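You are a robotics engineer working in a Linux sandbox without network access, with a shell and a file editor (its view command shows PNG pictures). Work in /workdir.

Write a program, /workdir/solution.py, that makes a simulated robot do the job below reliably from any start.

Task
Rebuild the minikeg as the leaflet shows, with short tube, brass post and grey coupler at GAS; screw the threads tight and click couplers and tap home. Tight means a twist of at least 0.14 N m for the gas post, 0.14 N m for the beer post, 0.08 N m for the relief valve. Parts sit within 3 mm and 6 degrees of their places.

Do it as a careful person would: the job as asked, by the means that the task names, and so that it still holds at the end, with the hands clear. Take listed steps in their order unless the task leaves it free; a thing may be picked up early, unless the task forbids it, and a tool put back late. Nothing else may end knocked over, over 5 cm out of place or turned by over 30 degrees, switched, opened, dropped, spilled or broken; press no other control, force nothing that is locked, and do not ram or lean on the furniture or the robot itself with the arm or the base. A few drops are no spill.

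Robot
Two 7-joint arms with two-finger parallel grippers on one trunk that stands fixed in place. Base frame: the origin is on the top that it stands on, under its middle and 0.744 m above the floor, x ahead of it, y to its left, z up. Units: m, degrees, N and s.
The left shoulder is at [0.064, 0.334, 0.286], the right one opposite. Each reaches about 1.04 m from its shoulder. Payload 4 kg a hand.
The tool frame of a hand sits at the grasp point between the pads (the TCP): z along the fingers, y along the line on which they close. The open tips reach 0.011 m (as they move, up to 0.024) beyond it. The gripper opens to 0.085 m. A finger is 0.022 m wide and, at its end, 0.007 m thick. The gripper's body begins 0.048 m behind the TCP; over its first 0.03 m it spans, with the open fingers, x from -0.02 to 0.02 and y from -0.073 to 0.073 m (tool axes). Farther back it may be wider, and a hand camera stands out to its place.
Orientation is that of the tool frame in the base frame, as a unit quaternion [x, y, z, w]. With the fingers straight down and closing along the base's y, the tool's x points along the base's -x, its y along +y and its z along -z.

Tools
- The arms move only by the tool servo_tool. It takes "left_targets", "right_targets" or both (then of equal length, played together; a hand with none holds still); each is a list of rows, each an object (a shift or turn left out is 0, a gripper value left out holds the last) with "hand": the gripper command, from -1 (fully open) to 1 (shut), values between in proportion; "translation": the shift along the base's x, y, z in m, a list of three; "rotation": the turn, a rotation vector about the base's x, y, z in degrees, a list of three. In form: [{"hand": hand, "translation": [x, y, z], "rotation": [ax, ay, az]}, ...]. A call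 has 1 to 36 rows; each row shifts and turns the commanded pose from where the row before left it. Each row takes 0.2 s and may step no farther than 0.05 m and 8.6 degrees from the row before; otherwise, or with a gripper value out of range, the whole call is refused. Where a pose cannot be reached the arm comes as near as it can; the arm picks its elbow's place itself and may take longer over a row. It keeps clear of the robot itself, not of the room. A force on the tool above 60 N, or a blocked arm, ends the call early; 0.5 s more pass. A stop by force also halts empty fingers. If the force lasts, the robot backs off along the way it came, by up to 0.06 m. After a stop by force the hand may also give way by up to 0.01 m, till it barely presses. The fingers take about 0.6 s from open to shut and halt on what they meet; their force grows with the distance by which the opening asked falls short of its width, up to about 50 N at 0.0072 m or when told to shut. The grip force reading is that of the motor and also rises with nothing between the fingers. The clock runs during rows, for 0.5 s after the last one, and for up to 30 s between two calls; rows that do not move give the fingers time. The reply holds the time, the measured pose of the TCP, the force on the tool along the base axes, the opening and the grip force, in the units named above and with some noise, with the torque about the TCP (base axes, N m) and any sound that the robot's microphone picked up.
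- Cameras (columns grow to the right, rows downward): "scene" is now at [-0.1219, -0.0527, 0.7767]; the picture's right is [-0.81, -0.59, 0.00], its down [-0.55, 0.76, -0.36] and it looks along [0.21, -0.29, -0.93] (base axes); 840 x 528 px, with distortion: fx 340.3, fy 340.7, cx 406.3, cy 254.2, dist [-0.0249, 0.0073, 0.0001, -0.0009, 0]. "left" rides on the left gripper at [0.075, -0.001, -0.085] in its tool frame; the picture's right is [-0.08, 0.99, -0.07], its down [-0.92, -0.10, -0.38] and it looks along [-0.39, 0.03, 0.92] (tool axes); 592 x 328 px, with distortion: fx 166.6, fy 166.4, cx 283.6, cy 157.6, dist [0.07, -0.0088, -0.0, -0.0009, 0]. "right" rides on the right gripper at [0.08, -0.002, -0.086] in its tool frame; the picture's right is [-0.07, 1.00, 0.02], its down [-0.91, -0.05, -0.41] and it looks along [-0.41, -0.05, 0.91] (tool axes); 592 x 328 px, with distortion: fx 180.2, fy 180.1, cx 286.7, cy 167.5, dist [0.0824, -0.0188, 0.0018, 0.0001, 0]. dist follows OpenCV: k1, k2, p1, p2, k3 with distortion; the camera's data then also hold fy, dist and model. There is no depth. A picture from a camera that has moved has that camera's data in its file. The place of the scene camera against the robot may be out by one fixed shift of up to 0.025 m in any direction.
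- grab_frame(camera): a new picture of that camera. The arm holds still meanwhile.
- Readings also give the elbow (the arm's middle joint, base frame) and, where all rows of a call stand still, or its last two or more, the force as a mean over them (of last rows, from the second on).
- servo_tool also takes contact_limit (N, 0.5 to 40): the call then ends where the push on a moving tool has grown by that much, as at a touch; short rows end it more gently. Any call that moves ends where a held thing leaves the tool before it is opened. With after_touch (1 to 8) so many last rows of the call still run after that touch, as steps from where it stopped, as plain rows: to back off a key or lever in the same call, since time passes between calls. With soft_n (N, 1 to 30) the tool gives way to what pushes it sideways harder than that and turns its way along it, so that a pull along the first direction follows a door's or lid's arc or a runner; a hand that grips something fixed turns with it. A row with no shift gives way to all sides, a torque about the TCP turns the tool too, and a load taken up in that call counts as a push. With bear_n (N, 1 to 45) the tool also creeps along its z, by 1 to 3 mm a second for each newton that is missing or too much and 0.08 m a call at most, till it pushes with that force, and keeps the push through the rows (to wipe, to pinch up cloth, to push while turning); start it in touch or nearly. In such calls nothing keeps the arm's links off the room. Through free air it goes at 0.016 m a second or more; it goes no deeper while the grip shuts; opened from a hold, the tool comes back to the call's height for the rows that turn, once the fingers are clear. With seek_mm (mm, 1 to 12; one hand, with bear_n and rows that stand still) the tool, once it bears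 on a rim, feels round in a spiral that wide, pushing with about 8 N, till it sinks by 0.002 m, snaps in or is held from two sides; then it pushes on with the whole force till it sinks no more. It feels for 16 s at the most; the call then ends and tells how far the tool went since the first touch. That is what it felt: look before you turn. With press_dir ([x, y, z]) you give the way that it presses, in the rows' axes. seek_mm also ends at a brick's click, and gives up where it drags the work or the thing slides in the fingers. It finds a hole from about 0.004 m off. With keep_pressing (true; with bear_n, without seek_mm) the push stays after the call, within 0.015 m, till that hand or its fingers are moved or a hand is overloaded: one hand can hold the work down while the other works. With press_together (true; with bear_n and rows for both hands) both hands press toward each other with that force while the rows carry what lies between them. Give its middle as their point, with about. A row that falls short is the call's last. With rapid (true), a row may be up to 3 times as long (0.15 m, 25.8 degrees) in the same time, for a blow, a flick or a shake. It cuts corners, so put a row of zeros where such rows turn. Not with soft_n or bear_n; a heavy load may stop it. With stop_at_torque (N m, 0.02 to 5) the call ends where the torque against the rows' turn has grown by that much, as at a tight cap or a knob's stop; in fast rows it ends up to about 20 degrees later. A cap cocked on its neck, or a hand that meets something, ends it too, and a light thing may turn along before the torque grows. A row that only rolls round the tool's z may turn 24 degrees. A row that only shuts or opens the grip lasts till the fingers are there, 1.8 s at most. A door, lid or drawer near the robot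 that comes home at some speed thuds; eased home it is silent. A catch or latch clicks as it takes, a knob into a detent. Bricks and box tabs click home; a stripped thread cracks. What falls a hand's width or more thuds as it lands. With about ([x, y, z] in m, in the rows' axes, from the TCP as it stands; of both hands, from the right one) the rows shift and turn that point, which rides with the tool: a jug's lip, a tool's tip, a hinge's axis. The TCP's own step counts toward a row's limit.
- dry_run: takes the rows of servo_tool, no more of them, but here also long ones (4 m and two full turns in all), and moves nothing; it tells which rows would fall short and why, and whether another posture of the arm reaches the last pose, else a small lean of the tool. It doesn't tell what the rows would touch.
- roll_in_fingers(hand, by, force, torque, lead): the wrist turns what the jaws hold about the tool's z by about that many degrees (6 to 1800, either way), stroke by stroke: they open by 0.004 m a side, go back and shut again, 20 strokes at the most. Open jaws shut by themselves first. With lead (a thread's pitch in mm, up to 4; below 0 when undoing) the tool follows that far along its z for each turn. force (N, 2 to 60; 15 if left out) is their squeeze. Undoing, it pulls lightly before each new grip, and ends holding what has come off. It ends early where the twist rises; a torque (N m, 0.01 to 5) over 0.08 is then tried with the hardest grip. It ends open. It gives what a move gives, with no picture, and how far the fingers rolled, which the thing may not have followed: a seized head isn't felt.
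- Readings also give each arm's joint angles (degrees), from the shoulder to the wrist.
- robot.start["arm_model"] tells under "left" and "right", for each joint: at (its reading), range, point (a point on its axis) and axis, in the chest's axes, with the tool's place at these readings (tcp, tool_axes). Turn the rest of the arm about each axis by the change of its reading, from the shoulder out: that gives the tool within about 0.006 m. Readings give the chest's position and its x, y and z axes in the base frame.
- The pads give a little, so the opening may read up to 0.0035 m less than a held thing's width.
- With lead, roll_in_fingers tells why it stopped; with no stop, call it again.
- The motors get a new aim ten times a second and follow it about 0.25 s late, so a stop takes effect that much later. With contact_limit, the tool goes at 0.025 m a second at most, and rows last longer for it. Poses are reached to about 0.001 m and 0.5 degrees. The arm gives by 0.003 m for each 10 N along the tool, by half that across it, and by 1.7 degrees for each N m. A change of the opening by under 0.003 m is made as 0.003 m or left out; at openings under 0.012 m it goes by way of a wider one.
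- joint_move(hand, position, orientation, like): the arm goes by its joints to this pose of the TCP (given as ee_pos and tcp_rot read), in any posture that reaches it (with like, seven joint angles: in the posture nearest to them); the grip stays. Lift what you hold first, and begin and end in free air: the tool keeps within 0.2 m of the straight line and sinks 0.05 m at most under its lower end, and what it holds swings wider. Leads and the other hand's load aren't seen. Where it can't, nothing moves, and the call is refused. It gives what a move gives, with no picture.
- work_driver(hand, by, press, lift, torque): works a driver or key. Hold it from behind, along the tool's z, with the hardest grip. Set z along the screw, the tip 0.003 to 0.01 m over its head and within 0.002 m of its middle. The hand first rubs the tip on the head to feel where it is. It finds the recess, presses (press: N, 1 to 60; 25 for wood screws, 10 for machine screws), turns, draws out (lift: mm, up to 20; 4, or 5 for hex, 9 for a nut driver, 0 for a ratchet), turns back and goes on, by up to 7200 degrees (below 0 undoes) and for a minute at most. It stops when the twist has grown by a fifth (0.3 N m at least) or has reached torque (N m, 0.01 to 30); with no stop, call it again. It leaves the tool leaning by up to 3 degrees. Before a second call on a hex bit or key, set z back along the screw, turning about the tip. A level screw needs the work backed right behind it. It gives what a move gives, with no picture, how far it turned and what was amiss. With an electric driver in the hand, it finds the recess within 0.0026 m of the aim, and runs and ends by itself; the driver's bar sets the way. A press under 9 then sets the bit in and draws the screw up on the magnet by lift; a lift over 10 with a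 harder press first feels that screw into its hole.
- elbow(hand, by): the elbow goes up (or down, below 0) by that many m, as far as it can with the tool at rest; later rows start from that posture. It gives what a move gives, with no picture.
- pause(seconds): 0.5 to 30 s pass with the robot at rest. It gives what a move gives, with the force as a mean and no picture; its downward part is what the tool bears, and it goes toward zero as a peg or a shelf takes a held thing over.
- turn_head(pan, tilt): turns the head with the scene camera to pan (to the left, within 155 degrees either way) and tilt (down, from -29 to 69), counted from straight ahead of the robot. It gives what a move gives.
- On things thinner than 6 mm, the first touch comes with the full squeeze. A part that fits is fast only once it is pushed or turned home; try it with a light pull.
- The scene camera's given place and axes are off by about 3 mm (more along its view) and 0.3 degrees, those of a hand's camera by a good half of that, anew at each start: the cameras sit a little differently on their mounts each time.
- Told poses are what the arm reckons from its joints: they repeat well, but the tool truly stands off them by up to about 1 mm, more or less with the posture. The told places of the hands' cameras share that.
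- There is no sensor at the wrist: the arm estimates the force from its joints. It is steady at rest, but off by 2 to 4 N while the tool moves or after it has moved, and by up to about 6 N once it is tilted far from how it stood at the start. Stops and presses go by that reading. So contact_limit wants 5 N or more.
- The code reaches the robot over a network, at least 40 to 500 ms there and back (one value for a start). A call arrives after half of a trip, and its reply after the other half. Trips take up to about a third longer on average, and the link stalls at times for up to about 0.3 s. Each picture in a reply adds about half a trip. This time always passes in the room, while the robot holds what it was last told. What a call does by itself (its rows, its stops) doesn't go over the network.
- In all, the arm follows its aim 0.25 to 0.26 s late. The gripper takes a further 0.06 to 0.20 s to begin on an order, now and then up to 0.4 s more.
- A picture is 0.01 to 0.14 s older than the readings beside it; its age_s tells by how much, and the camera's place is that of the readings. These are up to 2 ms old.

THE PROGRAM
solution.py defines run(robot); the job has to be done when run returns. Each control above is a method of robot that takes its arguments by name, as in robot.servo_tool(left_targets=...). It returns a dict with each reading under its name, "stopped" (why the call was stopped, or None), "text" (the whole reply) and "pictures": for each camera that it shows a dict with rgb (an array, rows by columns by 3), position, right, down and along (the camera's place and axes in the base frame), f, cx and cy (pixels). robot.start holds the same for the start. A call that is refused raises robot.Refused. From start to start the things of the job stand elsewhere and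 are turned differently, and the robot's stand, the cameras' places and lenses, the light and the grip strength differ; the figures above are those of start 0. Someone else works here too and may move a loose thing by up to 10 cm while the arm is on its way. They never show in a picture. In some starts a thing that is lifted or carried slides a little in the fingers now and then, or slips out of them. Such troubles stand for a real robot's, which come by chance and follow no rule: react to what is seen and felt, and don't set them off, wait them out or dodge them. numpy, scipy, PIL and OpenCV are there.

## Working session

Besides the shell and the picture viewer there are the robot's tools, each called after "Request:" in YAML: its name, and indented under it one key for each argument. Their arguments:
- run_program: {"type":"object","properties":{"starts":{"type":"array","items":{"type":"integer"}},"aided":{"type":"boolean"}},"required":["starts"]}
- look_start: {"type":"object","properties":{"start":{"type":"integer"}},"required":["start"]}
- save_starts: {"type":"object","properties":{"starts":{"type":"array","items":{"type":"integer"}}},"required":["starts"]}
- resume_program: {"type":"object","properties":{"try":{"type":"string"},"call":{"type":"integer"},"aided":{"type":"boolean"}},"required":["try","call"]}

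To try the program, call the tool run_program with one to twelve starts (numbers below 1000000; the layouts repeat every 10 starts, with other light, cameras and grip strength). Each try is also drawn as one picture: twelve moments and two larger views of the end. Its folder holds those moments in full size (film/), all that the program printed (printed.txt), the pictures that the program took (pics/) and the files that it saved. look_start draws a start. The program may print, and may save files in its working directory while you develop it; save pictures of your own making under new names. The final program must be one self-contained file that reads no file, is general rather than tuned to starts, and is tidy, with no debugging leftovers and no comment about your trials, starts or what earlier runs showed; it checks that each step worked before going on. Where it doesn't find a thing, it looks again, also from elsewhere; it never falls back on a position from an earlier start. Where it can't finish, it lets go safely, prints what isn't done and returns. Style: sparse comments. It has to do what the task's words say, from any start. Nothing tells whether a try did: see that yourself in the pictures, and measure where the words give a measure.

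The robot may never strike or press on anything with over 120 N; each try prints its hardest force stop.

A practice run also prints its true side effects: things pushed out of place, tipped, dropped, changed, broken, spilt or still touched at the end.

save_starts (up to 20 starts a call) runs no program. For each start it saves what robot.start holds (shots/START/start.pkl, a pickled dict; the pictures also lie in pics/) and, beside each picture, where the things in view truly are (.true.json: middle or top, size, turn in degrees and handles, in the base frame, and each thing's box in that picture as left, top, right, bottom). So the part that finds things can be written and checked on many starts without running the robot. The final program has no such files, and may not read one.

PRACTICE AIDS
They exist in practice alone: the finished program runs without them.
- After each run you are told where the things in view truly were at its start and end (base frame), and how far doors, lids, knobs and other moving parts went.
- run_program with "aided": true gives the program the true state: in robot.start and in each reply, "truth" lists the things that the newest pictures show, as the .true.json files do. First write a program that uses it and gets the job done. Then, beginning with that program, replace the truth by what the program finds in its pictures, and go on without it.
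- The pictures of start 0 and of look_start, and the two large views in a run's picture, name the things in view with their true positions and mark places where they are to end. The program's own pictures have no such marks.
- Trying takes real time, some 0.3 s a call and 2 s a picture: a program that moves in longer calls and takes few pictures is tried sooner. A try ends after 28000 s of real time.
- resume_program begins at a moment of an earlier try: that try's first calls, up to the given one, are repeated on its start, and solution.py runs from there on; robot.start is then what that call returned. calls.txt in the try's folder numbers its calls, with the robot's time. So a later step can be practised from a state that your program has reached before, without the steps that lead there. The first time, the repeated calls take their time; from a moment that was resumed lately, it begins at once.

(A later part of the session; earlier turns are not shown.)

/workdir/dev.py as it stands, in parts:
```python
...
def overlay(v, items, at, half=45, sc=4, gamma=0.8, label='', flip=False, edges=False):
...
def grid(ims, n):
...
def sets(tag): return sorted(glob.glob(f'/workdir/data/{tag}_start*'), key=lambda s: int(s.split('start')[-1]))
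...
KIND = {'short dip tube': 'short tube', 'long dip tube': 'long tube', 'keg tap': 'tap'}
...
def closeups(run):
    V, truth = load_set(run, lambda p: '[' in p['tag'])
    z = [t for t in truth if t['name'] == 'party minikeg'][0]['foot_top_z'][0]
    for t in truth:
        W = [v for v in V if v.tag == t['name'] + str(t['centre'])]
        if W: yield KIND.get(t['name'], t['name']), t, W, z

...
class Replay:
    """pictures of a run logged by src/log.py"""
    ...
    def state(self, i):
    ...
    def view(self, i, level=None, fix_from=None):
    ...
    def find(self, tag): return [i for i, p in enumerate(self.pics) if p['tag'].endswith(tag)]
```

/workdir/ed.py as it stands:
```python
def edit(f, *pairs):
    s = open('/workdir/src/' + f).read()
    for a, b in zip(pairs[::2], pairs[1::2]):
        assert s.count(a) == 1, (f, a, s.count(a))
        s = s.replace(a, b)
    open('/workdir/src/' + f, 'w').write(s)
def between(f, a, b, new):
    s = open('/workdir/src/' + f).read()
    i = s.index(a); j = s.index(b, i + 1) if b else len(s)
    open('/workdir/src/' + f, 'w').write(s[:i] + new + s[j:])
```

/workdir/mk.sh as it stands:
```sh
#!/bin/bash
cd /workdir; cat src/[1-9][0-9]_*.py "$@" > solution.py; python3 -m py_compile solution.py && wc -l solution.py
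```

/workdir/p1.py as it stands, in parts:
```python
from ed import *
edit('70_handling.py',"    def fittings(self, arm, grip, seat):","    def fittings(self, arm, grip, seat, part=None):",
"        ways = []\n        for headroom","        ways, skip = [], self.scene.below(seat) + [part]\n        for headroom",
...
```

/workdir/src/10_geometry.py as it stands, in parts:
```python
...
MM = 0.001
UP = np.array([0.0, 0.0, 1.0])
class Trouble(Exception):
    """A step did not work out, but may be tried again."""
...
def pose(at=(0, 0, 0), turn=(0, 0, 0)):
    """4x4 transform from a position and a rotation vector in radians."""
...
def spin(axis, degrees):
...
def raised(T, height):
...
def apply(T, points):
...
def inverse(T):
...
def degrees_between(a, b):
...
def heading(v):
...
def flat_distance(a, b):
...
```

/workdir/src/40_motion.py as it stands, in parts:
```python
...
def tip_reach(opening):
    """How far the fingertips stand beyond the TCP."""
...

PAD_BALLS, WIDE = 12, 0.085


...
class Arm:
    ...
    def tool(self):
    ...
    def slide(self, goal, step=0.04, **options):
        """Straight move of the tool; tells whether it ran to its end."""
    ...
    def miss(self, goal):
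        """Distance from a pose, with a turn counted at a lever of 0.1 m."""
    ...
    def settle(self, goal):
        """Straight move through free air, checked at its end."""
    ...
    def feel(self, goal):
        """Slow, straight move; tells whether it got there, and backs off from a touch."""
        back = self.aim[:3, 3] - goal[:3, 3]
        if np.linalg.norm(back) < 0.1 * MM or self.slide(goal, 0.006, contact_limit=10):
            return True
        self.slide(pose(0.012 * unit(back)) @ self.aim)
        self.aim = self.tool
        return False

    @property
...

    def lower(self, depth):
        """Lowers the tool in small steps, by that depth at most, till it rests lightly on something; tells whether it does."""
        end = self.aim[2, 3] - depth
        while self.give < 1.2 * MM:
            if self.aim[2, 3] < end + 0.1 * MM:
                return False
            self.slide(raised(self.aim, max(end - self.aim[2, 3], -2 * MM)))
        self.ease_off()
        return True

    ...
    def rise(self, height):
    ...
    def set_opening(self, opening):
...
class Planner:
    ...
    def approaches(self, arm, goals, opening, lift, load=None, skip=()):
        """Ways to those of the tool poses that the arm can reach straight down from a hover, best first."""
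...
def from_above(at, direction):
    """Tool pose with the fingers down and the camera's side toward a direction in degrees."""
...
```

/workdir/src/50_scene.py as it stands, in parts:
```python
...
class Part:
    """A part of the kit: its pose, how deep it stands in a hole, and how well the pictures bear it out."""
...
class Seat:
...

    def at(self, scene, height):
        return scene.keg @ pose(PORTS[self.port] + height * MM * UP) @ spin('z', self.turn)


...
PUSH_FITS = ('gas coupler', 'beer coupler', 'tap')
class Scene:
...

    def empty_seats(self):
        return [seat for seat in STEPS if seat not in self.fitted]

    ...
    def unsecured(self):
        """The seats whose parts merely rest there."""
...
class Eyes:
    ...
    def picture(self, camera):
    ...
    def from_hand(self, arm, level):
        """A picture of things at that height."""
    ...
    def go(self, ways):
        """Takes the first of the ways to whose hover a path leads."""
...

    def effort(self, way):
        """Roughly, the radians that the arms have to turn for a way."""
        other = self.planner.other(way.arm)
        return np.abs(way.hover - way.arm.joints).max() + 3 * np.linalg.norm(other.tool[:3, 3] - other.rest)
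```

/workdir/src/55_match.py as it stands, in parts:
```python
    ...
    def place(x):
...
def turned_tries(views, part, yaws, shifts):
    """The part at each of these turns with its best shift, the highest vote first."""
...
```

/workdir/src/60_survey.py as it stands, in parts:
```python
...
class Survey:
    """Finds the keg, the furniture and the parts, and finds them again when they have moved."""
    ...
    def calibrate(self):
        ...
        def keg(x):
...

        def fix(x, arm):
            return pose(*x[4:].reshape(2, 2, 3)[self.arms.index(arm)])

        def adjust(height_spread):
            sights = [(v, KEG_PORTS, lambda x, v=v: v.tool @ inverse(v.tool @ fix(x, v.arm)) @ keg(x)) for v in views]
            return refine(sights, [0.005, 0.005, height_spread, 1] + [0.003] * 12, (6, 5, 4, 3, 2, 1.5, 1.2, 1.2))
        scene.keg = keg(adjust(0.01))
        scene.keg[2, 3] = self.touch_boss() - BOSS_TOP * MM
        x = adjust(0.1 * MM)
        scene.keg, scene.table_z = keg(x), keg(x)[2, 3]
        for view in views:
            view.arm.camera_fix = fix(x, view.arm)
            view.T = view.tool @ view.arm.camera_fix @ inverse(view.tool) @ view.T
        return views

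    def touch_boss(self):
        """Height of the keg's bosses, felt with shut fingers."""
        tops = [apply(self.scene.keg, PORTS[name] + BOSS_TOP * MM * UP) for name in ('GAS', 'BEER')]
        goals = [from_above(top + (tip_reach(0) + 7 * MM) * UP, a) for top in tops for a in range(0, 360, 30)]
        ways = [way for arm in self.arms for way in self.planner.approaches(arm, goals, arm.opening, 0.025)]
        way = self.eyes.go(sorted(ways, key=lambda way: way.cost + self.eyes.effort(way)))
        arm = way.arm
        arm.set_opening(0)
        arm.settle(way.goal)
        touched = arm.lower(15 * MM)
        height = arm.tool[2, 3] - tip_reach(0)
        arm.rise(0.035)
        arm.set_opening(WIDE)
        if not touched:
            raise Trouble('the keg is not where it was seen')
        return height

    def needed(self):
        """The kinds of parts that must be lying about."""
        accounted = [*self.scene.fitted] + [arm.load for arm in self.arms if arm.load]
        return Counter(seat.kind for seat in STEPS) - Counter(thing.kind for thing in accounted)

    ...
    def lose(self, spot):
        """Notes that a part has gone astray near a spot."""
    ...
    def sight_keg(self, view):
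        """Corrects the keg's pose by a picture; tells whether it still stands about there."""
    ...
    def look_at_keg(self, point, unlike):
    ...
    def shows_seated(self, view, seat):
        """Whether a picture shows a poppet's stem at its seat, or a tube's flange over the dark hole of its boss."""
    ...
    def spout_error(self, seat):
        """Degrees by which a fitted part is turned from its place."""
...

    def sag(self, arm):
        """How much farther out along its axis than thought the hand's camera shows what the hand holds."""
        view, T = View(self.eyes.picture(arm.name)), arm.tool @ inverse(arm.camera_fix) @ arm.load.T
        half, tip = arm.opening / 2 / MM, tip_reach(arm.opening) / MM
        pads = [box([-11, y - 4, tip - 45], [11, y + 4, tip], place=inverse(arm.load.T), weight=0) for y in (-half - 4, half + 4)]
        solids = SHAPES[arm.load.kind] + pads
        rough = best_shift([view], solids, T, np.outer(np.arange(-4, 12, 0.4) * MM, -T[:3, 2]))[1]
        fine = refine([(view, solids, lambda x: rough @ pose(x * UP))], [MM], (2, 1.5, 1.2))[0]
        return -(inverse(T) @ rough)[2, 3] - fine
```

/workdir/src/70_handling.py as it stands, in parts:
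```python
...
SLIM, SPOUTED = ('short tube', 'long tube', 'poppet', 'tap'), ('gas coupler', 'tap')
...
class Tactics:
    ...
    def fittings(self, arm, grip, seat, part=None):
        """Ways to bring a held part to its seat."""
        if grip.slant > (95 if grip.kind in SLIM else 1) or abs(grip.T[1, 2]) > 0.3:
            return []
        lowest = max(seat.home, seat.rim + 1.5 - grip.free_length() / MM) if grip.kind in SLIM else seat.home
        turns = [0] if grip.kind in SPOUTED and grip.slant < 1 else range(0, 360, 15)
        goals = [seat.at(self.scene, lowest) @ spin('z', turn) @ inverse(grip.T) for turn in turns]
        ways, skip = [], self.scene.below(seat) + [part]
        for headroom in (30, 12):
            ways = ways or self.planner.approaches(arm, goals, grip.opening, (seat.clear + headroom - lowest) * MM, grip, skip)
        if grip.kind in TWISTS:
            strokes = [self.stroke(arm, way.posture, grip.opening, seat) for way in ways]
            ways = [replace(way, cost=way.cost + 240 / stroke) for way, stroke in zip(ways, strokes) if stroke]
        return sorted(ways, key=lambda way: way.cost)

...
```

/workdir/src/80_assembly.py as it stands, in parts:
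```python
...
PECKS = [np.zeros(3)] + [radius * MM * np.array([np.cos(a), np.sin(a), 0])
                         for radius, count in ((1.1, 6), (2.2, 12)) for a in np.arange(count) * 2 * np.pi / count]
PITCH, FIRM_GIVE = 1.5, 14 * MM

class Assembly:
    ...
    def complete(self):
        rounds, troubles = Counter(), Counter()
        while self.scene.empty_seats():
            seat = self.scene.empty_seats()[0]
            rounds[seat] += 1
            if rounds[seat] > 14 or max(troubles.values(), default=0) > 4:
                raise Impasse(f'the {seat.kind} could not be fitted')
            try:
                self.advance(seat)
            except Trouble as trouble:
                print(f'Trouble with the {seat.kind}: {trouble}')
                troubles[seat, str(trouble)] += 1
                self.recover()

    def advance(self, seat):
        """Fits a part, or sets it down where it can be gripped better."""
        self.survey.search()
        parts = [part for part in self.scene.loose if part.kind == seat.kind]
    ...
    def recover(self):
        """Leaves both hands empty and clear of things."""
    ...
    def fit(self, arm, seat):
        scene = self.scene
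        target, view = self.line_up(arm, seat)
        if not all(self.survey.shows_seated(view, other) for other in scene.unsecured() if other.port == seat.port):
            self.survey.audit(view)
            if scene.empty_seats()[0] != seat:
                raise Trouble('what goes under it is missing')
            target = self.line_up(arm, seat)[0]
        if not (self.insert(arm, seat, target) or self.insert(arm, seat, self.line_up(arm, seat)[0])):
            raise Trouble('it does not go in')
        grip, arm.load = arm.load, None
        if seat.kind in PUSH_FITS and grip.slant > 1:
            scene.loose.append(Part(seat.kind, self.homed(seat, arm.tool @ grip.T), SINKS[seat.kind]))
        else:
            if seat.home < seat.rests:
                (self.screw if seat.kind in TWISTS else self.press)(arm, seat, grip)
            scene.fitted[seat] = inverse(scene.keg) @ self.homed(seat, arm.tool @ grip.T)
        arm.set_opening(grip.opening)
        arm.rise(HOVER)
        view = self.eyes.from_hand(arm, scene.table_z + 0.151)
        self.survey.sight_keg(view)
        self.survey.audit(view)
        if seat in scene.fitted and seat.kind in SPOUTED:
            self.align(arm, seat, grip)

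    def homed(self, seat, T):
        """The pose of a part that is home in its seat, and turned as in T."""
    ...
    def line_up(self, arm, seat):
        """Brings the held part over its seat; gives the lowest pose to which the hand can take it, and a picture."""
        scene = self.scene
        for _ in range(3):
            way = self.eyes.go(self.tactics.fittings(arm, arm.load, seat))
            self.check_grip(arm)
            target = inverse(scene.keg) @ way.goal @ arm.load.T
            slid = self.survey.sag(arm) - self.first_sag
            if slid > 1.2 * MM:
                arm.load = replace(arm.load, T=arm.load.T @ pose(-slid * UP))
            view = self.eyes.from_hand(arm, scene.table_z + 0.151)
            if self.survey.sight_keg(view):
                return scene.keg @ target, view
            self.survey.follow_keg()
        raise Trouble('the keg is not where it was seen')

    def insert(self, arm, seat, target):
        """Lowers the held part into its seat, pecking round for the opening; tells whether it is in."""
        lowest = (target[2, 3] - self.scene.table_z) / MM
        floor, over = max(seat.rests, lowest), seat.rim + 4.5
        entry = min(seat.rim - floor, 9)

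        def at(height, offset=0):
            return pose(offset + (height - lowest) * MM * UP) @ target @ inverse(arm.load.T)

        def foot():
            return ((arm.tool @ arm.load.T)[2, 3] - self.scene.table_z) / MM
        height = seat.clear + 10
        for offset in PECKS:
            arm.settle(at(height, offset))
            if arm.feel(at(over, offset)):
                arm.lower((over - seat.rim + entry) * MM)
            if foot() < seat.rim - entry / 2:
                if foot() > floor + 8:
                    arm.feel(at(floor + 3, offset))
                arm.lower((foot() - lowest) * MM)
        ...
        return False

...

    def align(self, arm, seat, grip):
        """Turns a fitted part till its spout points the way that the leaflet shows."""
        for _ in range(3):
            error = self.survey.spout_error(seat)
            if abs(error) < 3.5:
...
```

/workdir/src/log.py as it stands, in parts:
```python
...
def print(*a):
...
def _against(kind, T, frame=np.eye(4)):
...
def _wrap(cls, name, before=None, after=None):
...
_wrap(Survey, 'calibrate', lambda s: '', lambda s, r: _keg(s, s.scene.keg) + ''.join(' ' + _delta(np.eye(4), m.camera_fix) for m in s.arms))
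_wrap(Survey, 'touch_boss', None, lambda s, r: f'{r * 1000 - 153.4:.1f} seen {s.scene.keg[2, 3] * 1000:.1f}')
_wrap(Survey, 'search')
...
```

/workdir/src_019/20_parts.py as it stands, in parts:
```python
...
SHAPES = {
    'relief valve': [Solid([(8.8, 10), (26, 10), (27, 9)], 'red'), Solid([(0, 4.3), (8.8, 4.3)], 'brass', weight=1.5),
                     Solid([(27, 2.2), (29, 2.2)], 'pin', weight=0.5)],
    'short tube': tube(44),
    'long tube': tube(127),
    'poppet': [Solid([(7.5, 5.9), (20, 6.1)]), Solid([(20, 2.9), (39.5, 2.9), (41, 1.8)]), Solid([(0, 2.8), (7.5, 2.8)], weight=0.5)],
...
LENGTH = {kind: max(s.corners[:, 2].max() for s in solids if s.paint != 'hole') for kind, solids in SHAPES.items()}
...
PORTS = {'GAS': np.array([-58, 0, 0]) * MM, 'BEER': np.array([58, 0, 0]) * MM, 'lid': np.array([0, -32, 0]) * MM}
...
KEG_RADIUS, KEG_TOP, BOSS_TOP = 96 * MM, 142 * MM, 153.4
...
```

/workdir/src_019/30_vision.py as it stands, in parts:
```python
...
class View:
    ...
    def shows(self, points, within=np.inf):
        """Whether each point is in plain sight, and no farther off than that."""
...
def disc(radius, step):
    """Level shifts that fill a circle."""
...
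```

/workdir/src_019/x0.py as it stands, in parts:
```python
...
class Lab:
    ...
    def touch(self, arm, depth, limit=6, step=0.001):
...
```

```bash
cd /workdir; python3 - <<'E'
from ed import *
between('80_assembly.py', 'PECKS = ', 'PITCH, FIRM', '')
edit('80_assembly.py', '''        height = seat.clear + 10
        for offset in PECKS:
            arm.settle(at(height, offset))
            if arm.feel(at(over, offset)):
                arm.lower((over - seat.rim + entry) * MM)
''', '''        height, untried, best, deepest = seat.clear + 10, list(disc(4 * MM, 1.1 * MM)), np.zeros(3), np.inf
        for _ in range(21):
            offset = untried.pop(flat_distance(untried, best).argmin())
            arm.settle(at(height, offset))
            if arm.feel(at(over, offset)):
                arm.lower((over - seat.rim + entry) * MM, 3 * MM if seat.kind in PUSH_FITS else LIGHT_GIVE)
''', '''                return True
            height = max(foot() + 2, over)
''', '''                return True
            if foot() < deepest - 0.3:
                best, deepest = offset, foot()
            height = max(foot() + 2, over)
''', "pecking round for the opening;", "pecking round the deepest spot for the opening;")
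edit('40_motion.py', "def lower(self, depth):", "def lower(self, depth, give=LIGHT_GIVE):", "while self.give < 1.2 * MM:", "while self.give < give:",
 "till it rests lightly on something", "till it rests on something", "PAD_BALLS, WIDE = 12, 0.085", "PAD_BALLS, WIDE = 12, 0.085\nLIGHT_GIVE, FIRM_GIVE = 1.2 * MM, 14 * MM")
edit('80_assembly.py', "PITCH, FIRM_GIVE = 1.5, 14 * MM", "PITCH = 1.5")
E
cat > t29.py <<'E'
from dev import *
ims=[]
for run in sets('020'):
    R=Replay(run)
    for i in R.find('spout_error'):
        v=R.view(i, R.state(i)['scene'][0]+0.2); sc=R.scene; seat=list(sc.fitted)[-1]; s=Survey(R.eyes); s.sight_keg(v)
        t=[t for t in v.p['truth'] if KIND.get(t['name'],t['name'])==seat.kind][0]; k=[t for t in v.p['truth'] if t['name']=='party minikeg'][0]
        e=(t['yaw']-k['yaw']+180)%360-180
        T=seat.at(sc,seat.home)@spin('z',e)
        ims.append(overlay(v,[(SHAPES[seat.kind],T)],apply(T,[.015,0,.03]),half=48,sc=3,label=f'{run[-2:]} {i} {e} tilt {t["tilt"]} {degrees_between(v.eye-T[:3,3],UP):.0f}'))
cv2.imwrite('v/sp1.png',grid(ims,6))
E
python3 t29.py
```

```text
(no output)
```

View /workdir/v/sp1.png

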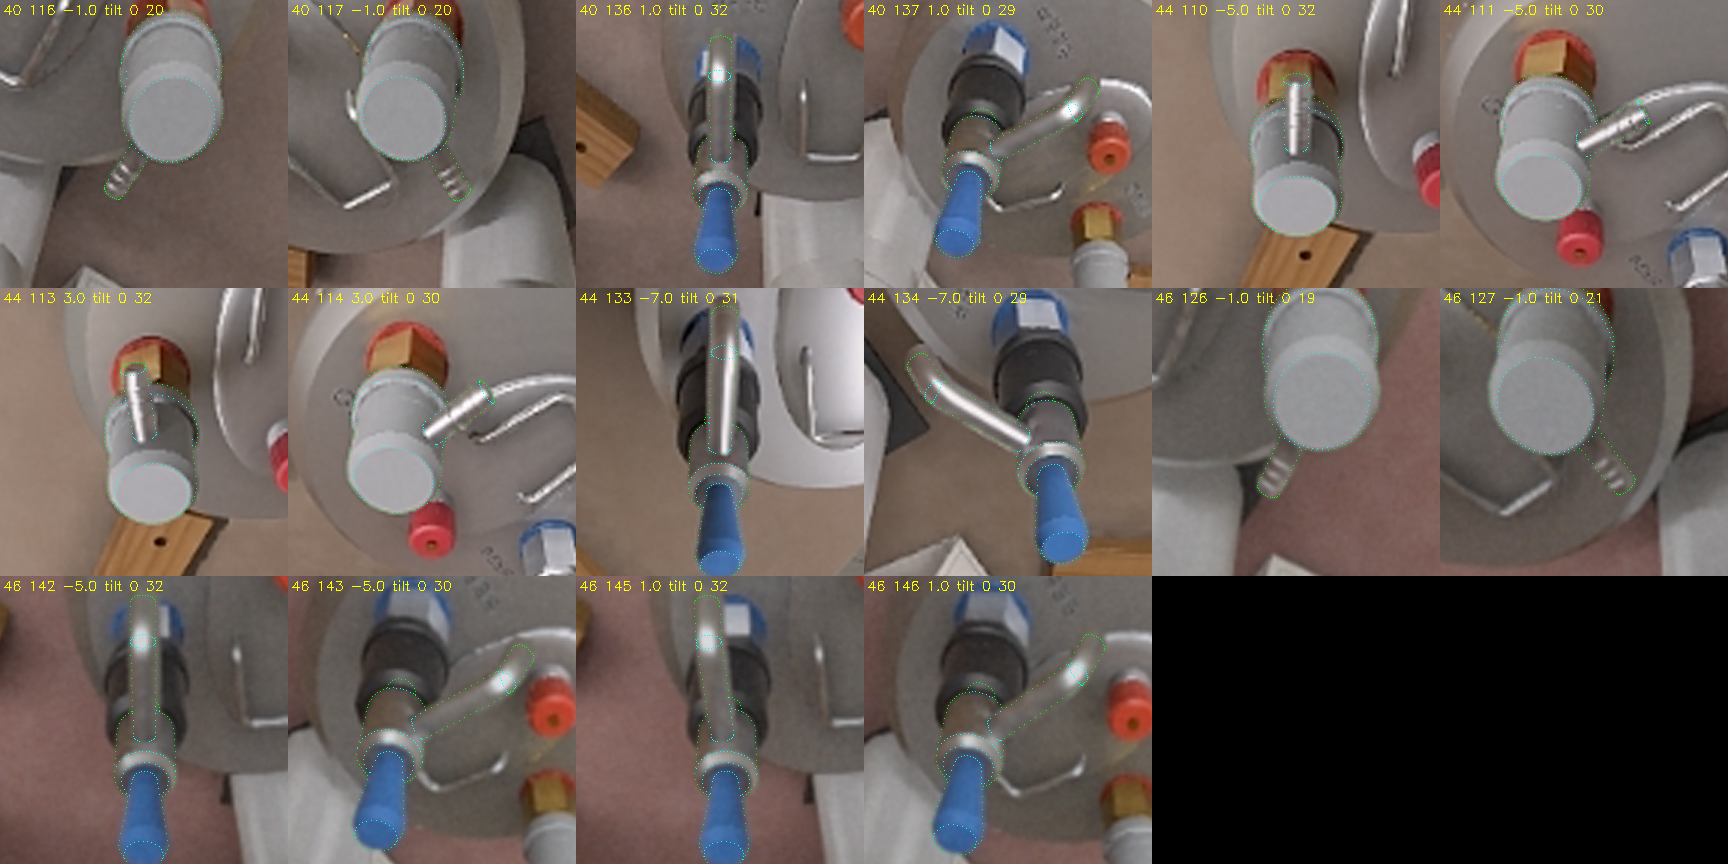

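```bash
cd /workdir; python3 - <<'E'
from ed import *
between('80_assembly.py', '    def align(self', None, '''    def align(self, seat):
        """Pinches a fitted part's spout between the pads, and turns it the way that the leaflet shows."""
        scene, error, opening = self.scene, 0, 0.04
        holds = [from_above(SPOUT, side) @ spin('y', lean) @ pose((5 * MM - tip_reach(SPOUT_WIDTH)) * UP)
                 for side in (0, 180) for lean in (0, 15, -15, 30, -30)]
        for _ in range(5):
            turns = np.linspace(0, error, 1 + int(abs(error) / 10))[::-1][:7]
            goals = seat.at(scene, seat.home) @ spin('z', turns[0]) @ holds
            way = self.eyes.go(self.eyes.handiest(goals, opening, 0.06))
            arm = way.arm
            arm.set_opening(opening)
            self.survey.sight_keg(self.eyes.from_hand(arm, scene.table_z + 0.151))
            path = [seat.at(scene, seat.home) @ spin('z', turn) @ holds[way.index] for turn in turns]
            arm.settle(raised(path[0], 0.05))
            if arm.feel(path[0]):
                arm.set_opening(0)
            pinched = abs(arm.opening - SPOUT_WIDTH) < 4 * MM
            turned = pinched and all(arm.slide(T, stop_at_torque=0.5) and arm.miss(T) < 5 * MM for T in path[1:])
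            arm.set_opening(opening)
            arm.rise(0.06)
            if turned and turns[-1] == 0:
                return
            error = self.survey.spout_error(seat)
        print(f'The {seat.kind} may not point the right way')
''')
edit('80_assembly.py', "self.align(arm, seat, grip)", "self.align(seat)", "PITCH = 1.5\n", "PITCH = 1.5\nSPOUT, SPOUT_WIDTH = np.array([31, 0, 30]) * MM, 7 * MM\n")
edit('50_scene.py', '''    def effort(self, way):''', '''    def handiest(self, goals, opening, lift):
        """The ways of both arms to some tool poses, the handiest first."""
        ways = [way for arm in self.arms for way in self.planner.approaches(arm, goals, opening, lift)]
        return sorted(ways, key=lambda way: way.cost + self.effort(way) + degrees_between(way.goal[:3, 2], -UP) / 15)

    def effort(self, way):''')
between('60_survey.py', '    def touch_boss(self):', '    def needed(self):', '''    def touch(self, tops):
        """Height felt with shut fingers about one of some points; minus infinity if nothing is there."""
        goals = [from_above(top + (tip_reach(0) + 7 * MM) * UP, a) for top in tops for a in range(0, 360, 30)]
        way = self.eyes.go(self.eyes.handiest(goals, WIDE, 0.025))
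        arm = way.arm
        arm.set_opening(0)
        arm.settle(way.goal)
        height = arm.tool[2, 3] - tip_reach(0) if arm.lower(15 * MM) else -np.inf
        arm.rise(0.035)
        arm.set_opening(WIDE)
        return height

''')
edit('60_survey.py', '''        scene.keg[2, 3] = self.touch_boss() - BOSS_TOP * MM
''', '''        felt = self.touch([apply(scene.keg, PORTS[name] + BOSS_TOP * MM * UP) for name in ('GAS', 'BEER')])
        if np.isinf(felt):
            raise Trouble('the keg is not where it was seen')
        scene.keg[2, 3] = felt - BOSS_TOP * MM
''')
E
grep -n "audit\|shows_seated" src/[1-9]*.py; grep -h "shows_seated" data/020_start4[046]/log.txt | sed 's/^\( *\)/\1/' | awk '{print length($0)-length($1$2$3$4$5$6), $0}' | cut -d' ' -f1- | sort | uniq -c
```

```text
src/60_survey.py:261:    def shows_seated(self, view, seat):
src/60_survey.py:272:    def audit(self, view):
src/60_survey.py:276:            while not self.shows_seated(views[-1], seat):
src/80_assembly.py:103:        if not all(self.survey.shows_seated(view, other) for other in scene.unsecured() if other.port == seat.port):
src/80_assembly.py:104:            self.survey.audit(view)
src/80_assembly.py:121:        self.survey.audit(view)
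      2 10       shows_seated -> poppet BEER False
      1 10       shows_seated -> poppet BEER True
      2 10       shows_seated -> poppet GAS False
      1 10       shows_seated -> poppet GAS True
      3 11       shows_seated -> long tube BEER True
      3 11       shows_seated -> short tube GAS True
      7 12         shows_seated -> poppet BEER False
     10 12         shows_seated -> poppet BEER True
      3 12         shows_seated -> poppet GAS False
      8 12         shows_seated -> poppet GAS True
      1 13         shows_seated -> long tube BEER False
      6 13         shows_seated -> long tube BEER True
      6 13         shows_seated -> short tube GAS True
```

```bash
cd /workdir; python3 - <<'E'
from ed import *
between('60_survey.py', '    def audit(self, view):', '    def sag(self', '''    def is_seated(self, seat, views):
        """Whether an unsecured part is in its seat: by these pictures, else by closer ones, else by touch."""
        if any(self.shows_seated(view, seat) for view in views):
            return True
        closer = []
        for _ in range(2):
            closer.append(self.look_at_keg(seat.at(self.scene, 170)[:3, 3], closer))
            if self.shows_seated(closer[-1], seat):
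                return True
        top = apply(seat.at(self.scene, seat.home), LENGTH[seat.kind] * UP)
        return self.touch([top]) > top[2] - 1.5 * MM

    def audit(self, views=()):
        for seat in self.scene.unsecured():
            if not self.is_seated(seat, views):
                print(f'The {seat.kind} is missing from the {seat.port} port')
                del self.scene.fitted[seat]
                self.lose(seat.at(self.scene, 0)[:3, 3])

    def spout_error(self, seat):
        """Degrees by which a fitted part is turned from its place."""
        views = []
        for _ in range(2):
            views.append(self.look_at_keg(seat.at(self.scene, seat.home + 30)[:3, 3], views))
        part = turned_tries(views, Part(seat.kind, seat.at(self.scene, seat.home)), range(0, 360, 4), disc(2 * MM, 0.7 * MM))[0][1]
        self.scene.fitted[seat] = inverse(self.scene.keg) @ part.T
        return heading((inverse(seat.at(self.scene, 0)) @ part.T)[:3, 0])

''')
between('80_assembly.py', '        target, view = self.line_up(arm, seat)', "            raise Trouble('it does not go in')", '''        if not any(self.insert(arm, seat, self.line_up(arm, seat)) for _ in range(2)):
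''')
edit('80_assembly.py', "self.survey.audit(view)", "self.survey.audit([view])", "return scene.keg @ target, view", "return scene.keg @ target",
 "to which the hand can take it, and a picture.", "to which the hand can take it.",
'''                self.recover()

''', '''                self.recover()
                with suppress(Trouble):
                    self.survey.audit()

''')
edit('log.py', "_wrap(Survey, 'touch_boss', None, lambda s, r: f'{r * 1000 - 153.4:.1f} seen {s.scene.keg[2, 3] * 1000:.1f}')", "_wrap(Survey, 'touch', None, lambda s, r, tops: f'{r * 1000:.1f} seen {tops[0][2] * 1000:.1f}')\n_wrap(Assembly, 'align', lambda s, seat: _against(seat.kind, seat.at(s.scene, seat.home)))")
E
grep -n "insert(arm" -B3 -A3 src/80_assembly.py; cat t20.py
```

```text
101-
102-    def fit(self, arm, seat):
103-        scene = self.scene
104:        if not any(self.insert(arm, seat, self.line_up(arm, seat)) for _ in range(2)):
105-            raise Trouble('it does not go in')
106-        grip, arm.load = arm.load, None
107-        if seat.kind in PUSH_FITS and grip.slant > 1:
from dev import *
import time
def one(eyes, part, seat):
    sc = eyes.scene; T = Tactics(eyes.planner); line = seat.kind.replace(' ', '')[:6] + ':'
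    try:
        for i in range(5):
            m = T.choose(part, seat)
            if not m: raise Trouble('no pick')
            arm = m.way.arm; eyes.link.readings[arm.name + '_gripper_width'] = m.grip.opening
            line += f' {arm.name[0]}{m.grip.slant:.0f}' + '!' * bool(m.grip.opening - m.grip.width < .01) + 'E' * bool(m.grip.cost >= 3)
            eyes.go([m.way]); sc.loose.remove(part); arm.load = m.grip; eyes.link.readings[arm.name + '_gripper_width'] = m.grip.width; line += '^'
            if m.places is None:
                w = eyes.go(T.fittings(arm, m.grip, seat)); arm.load = None
                if seat.kind in TWISTS: line += f'/{T.stroke(arm, w.posture, m.grip.opening, seat)}'
                if seat.kind == 'tap' and m.grip.slant > 1:
                    part = Part('tap', pose(seat.at(sc, seat.home)[:3, 3]) @ spin('z', heading((w.goal @ m.grip.T)[:3, 0])), SINKS['tap'])
                    q, ok = arm.solve(raised(w.goal, HOVER)[None], w.hover[None]); arm.swing(q[0]); sc.loose.append(part); continue
                break
            w = eyes.go(T.setdowns(arm, m.grip, m.places)); arm.load = None; part = Part(part.kind, m.places[w.index]); sc.loose.append(part)
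        else: line += ' LOOP'
    except Trouble as e:
        line += ' ' + str(e).upper()
    for a in eyes.arms: a.load = None
    if part in sc.loose: sc.loose.remove(part)
    return line
def plan(r, eyes):
    sc = eyes.scene; log = []
    for seat in STEPS:
        log.append(one(eyes, [p for p in sc.loose if p.kind == seat.kind][0], seat)); sc.fitted[seat] = inverse(sc.keg) @ seat.at(sc, seat.home)
    return log
if __name__ == '__main__':
    for run in sets('016')[int(sys.argv[1])::2]:
        r, eyes = staged(run); t0 = time.time()
        print(run[-2:], ' | '.join(plan(r, eyes)).replace('^', ''), round(r.t), round(time.time() - t0))
```

```bash
cd /workdir; python3 - <<'E'
from ed import *
edit('60_survey.py', "        self.scene.fitted[seat] = inverse(self.scene.keg) @ part.T\n", "")
edit('50_scene.py', '''    def at(self, scene, height):
        return scene.keg @ pose(PORTS[self.port] + height * MM * UP) @ spin('z', self.turn)
''', '''    def at(self, scene, height, turn=0.0):
        return scene.keg @ pose(PORTS[self.port] + height * MM * UP) @ spin('z', self.turn + turn)
''', '''    def empty_seats(self):''', '''    def fill(self, seat, T):
        self.fitted[seat] = inverse(self.keg) @ T

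    def empty_seats(self):''')
edit('80_assembly.py', "scene.fitted[seat] = inverse(scene.keg) @ self.homed(seat, arm.tool @ grip.T)", "scene.fill(seat, self.homed(seat, arm.tool @ grip.T))",
'''            goals = seat.at(scene, seat.home) @ spin('z', turns[0]) @ holds
            way = self.eyes.go(self.eyes.handiest(goals, opening, 0.06))
''', '''            scene.fill(seat, seat.at(scene, seat.home, turns[0]))
            way = self.eyes.go(self.eyes.handiest(seat.at(scene, seat.home, turns[0]) @ holds, opening, 0.06))
''', "seat.at(scene, seat.home) @ spin('z', turn) @ holds[way.index]", "seat.at(scene, seat.home, turn) @ holds[way.index]",
'''turns[-1] == 0:
                return
''', '''turns[-1] == 0:
                return scene.fill(seat, seat.at(scene, seat.home))
''')
edit('70_handling.py', "seat.at(self.scene, lowest) @ spin('z', turn) @ inverse(grip.T)", "seat.at(self.scene, lowest, turn) @ inverse(grip.T)")
s=open('t20.py').read()
s=s.replace("    return log\n", """        if seat.kind in SPOUTED:
            holds = [from_above(SPOUT, side) @ spin('y', lean) @ pose((5 * MM - tip_reach(SPOUT_WIDTH)) * UP) for side in (0, 180) for lean in (0, 15, -15, 30, -30)]
            ways = eyes.handiest(seat.at(sc, seat.home) @ holds, 0.04, 0.06); log[-1] += ' P' + ','.join(f'{w.arm.name[0]}{w.index}' for w in ways[:3])
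    return log
""")
open('t20.py','w').write(s)
E
(python3 t20.py 0 > o0.txt 2>&1 & python3 t20.py 1 > o1.txt 2>&1; wait); cat o0.txt o1.txt
```

```text
30 relief: r110 r60 r0/120 | shortt: r0 | longtu: l0 | poppet: r0 | poppet: l0 | gaspos: r60 r0/120 | beerpo: r120 r60 r0/120 | gascou: r63 r0 Pr5,r7,r9 | beerco: r114 r64 r0 | tap: l0 Pl0,l2,l1 309 15
32 relief: r70 r60 r0/120 | shortt: r0 | longtu: r0 | poppet: r0 | poppet: r0 | gaspos: r110 r60 r0/120 | beerpo: l60 l0/120 | gascou: r64 r0 Pr0,r2,r1 | beerco: l64 r0 | tap: r0 Pr0,r2,r4 307 14
34 relief: r60 r0/120 | shortt: r45 | longtu: r0 | poppet: r0 | poppet: r0 | gaspos: r60 r0/120 | beerpo: r60 r0/120 | gascou: r64 r0 Pr0,r2,r1 | beerco: r74 r64 r0 | tap: r0 Pr0,r2,r1 258 14
36 relief: r90 r60 r0/120 | shortt: r0 | longtu: r0 | poppet: r0 | poppet: r0 | gaspos: r60 r0/120 | beerpo: l60 l0/120 | gascou: r114 r63 l0 Pr5,r7,r9 | beerco: r64 r0 | tap: r0 Pr5,r6,r8 290 15
38 relief: r60 r0/120 | shortt: r0 | longtu: r0 | poppet: r0 | poppet: r0 | gaspos: r60 r0/120 | beerpo: r60 r0/120 | gascou: r63 r0 Pr0,r2,r1 | beerco: l64 r0 | tap: r0 Pr0,r2,r1 274 14
31 relief: r50 r0/120 | shortt: r0 | longtu: r0 | poppet: r0 | poppet: r0 | gaspos: r110 l50 l0/120 | beerpo: r100 r60 r0/120 | gascou: r64 r0 Pr0,r2,r1 | beerco: r64 r0 | tap: r0 Pr0,r2,r1 273 15
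33 relief: r90!E r60 r0/120 | shortt: r15 | longtu: l0 | poppet: r80 | poppet: l15 | gaspos: r90! r60 r0/120 | beerpo: l70 r60 r0/120 | gascou: r104 r63 r0 Pr0,r2,r1 | beerco: l64 l0 | tap: r0 Pr5,r6,r7 405 18
35 relief: l90 l60 l0/120 | shortt: r0 | longtu: r0 | poppet: r0 | poppet: r0 | gaspos: l60 l0/120 | beerpo: r60 l0/120 | gascou: r64 l0 Pl1,l0,l5 | beerco: r64 l0 | tap: r0 Pr0,r2,r4 355 14
37 relief: r90! r60 r0/120 | shortt: r0 | longtu: r0 | poppet: r0 | poppet: r0 | gaspos: l60 r0/120 | beerpo: r100 r60 r0/120 | gascou: r63 r0 Pr5,r6,r7 | beerco: r64 r0 | tap: r0 Pr0,r1,r2 261 15
39 relief: r60 r0/120 | shortt: r0 | longtu: r0 | poppet: r0 | poppet: r0 | gaspos: r60 r0/120 | beerpo: r60 l0/120 | gascou: r64 r0 Pr5,r7,r6 | beerco: r124 r54 r0 | tap: r0 Pr0,r2,r4 263 14
```

```bash
cd /workdir; ./mk.sh src/log.py
```

```text
2215 solution.py
```

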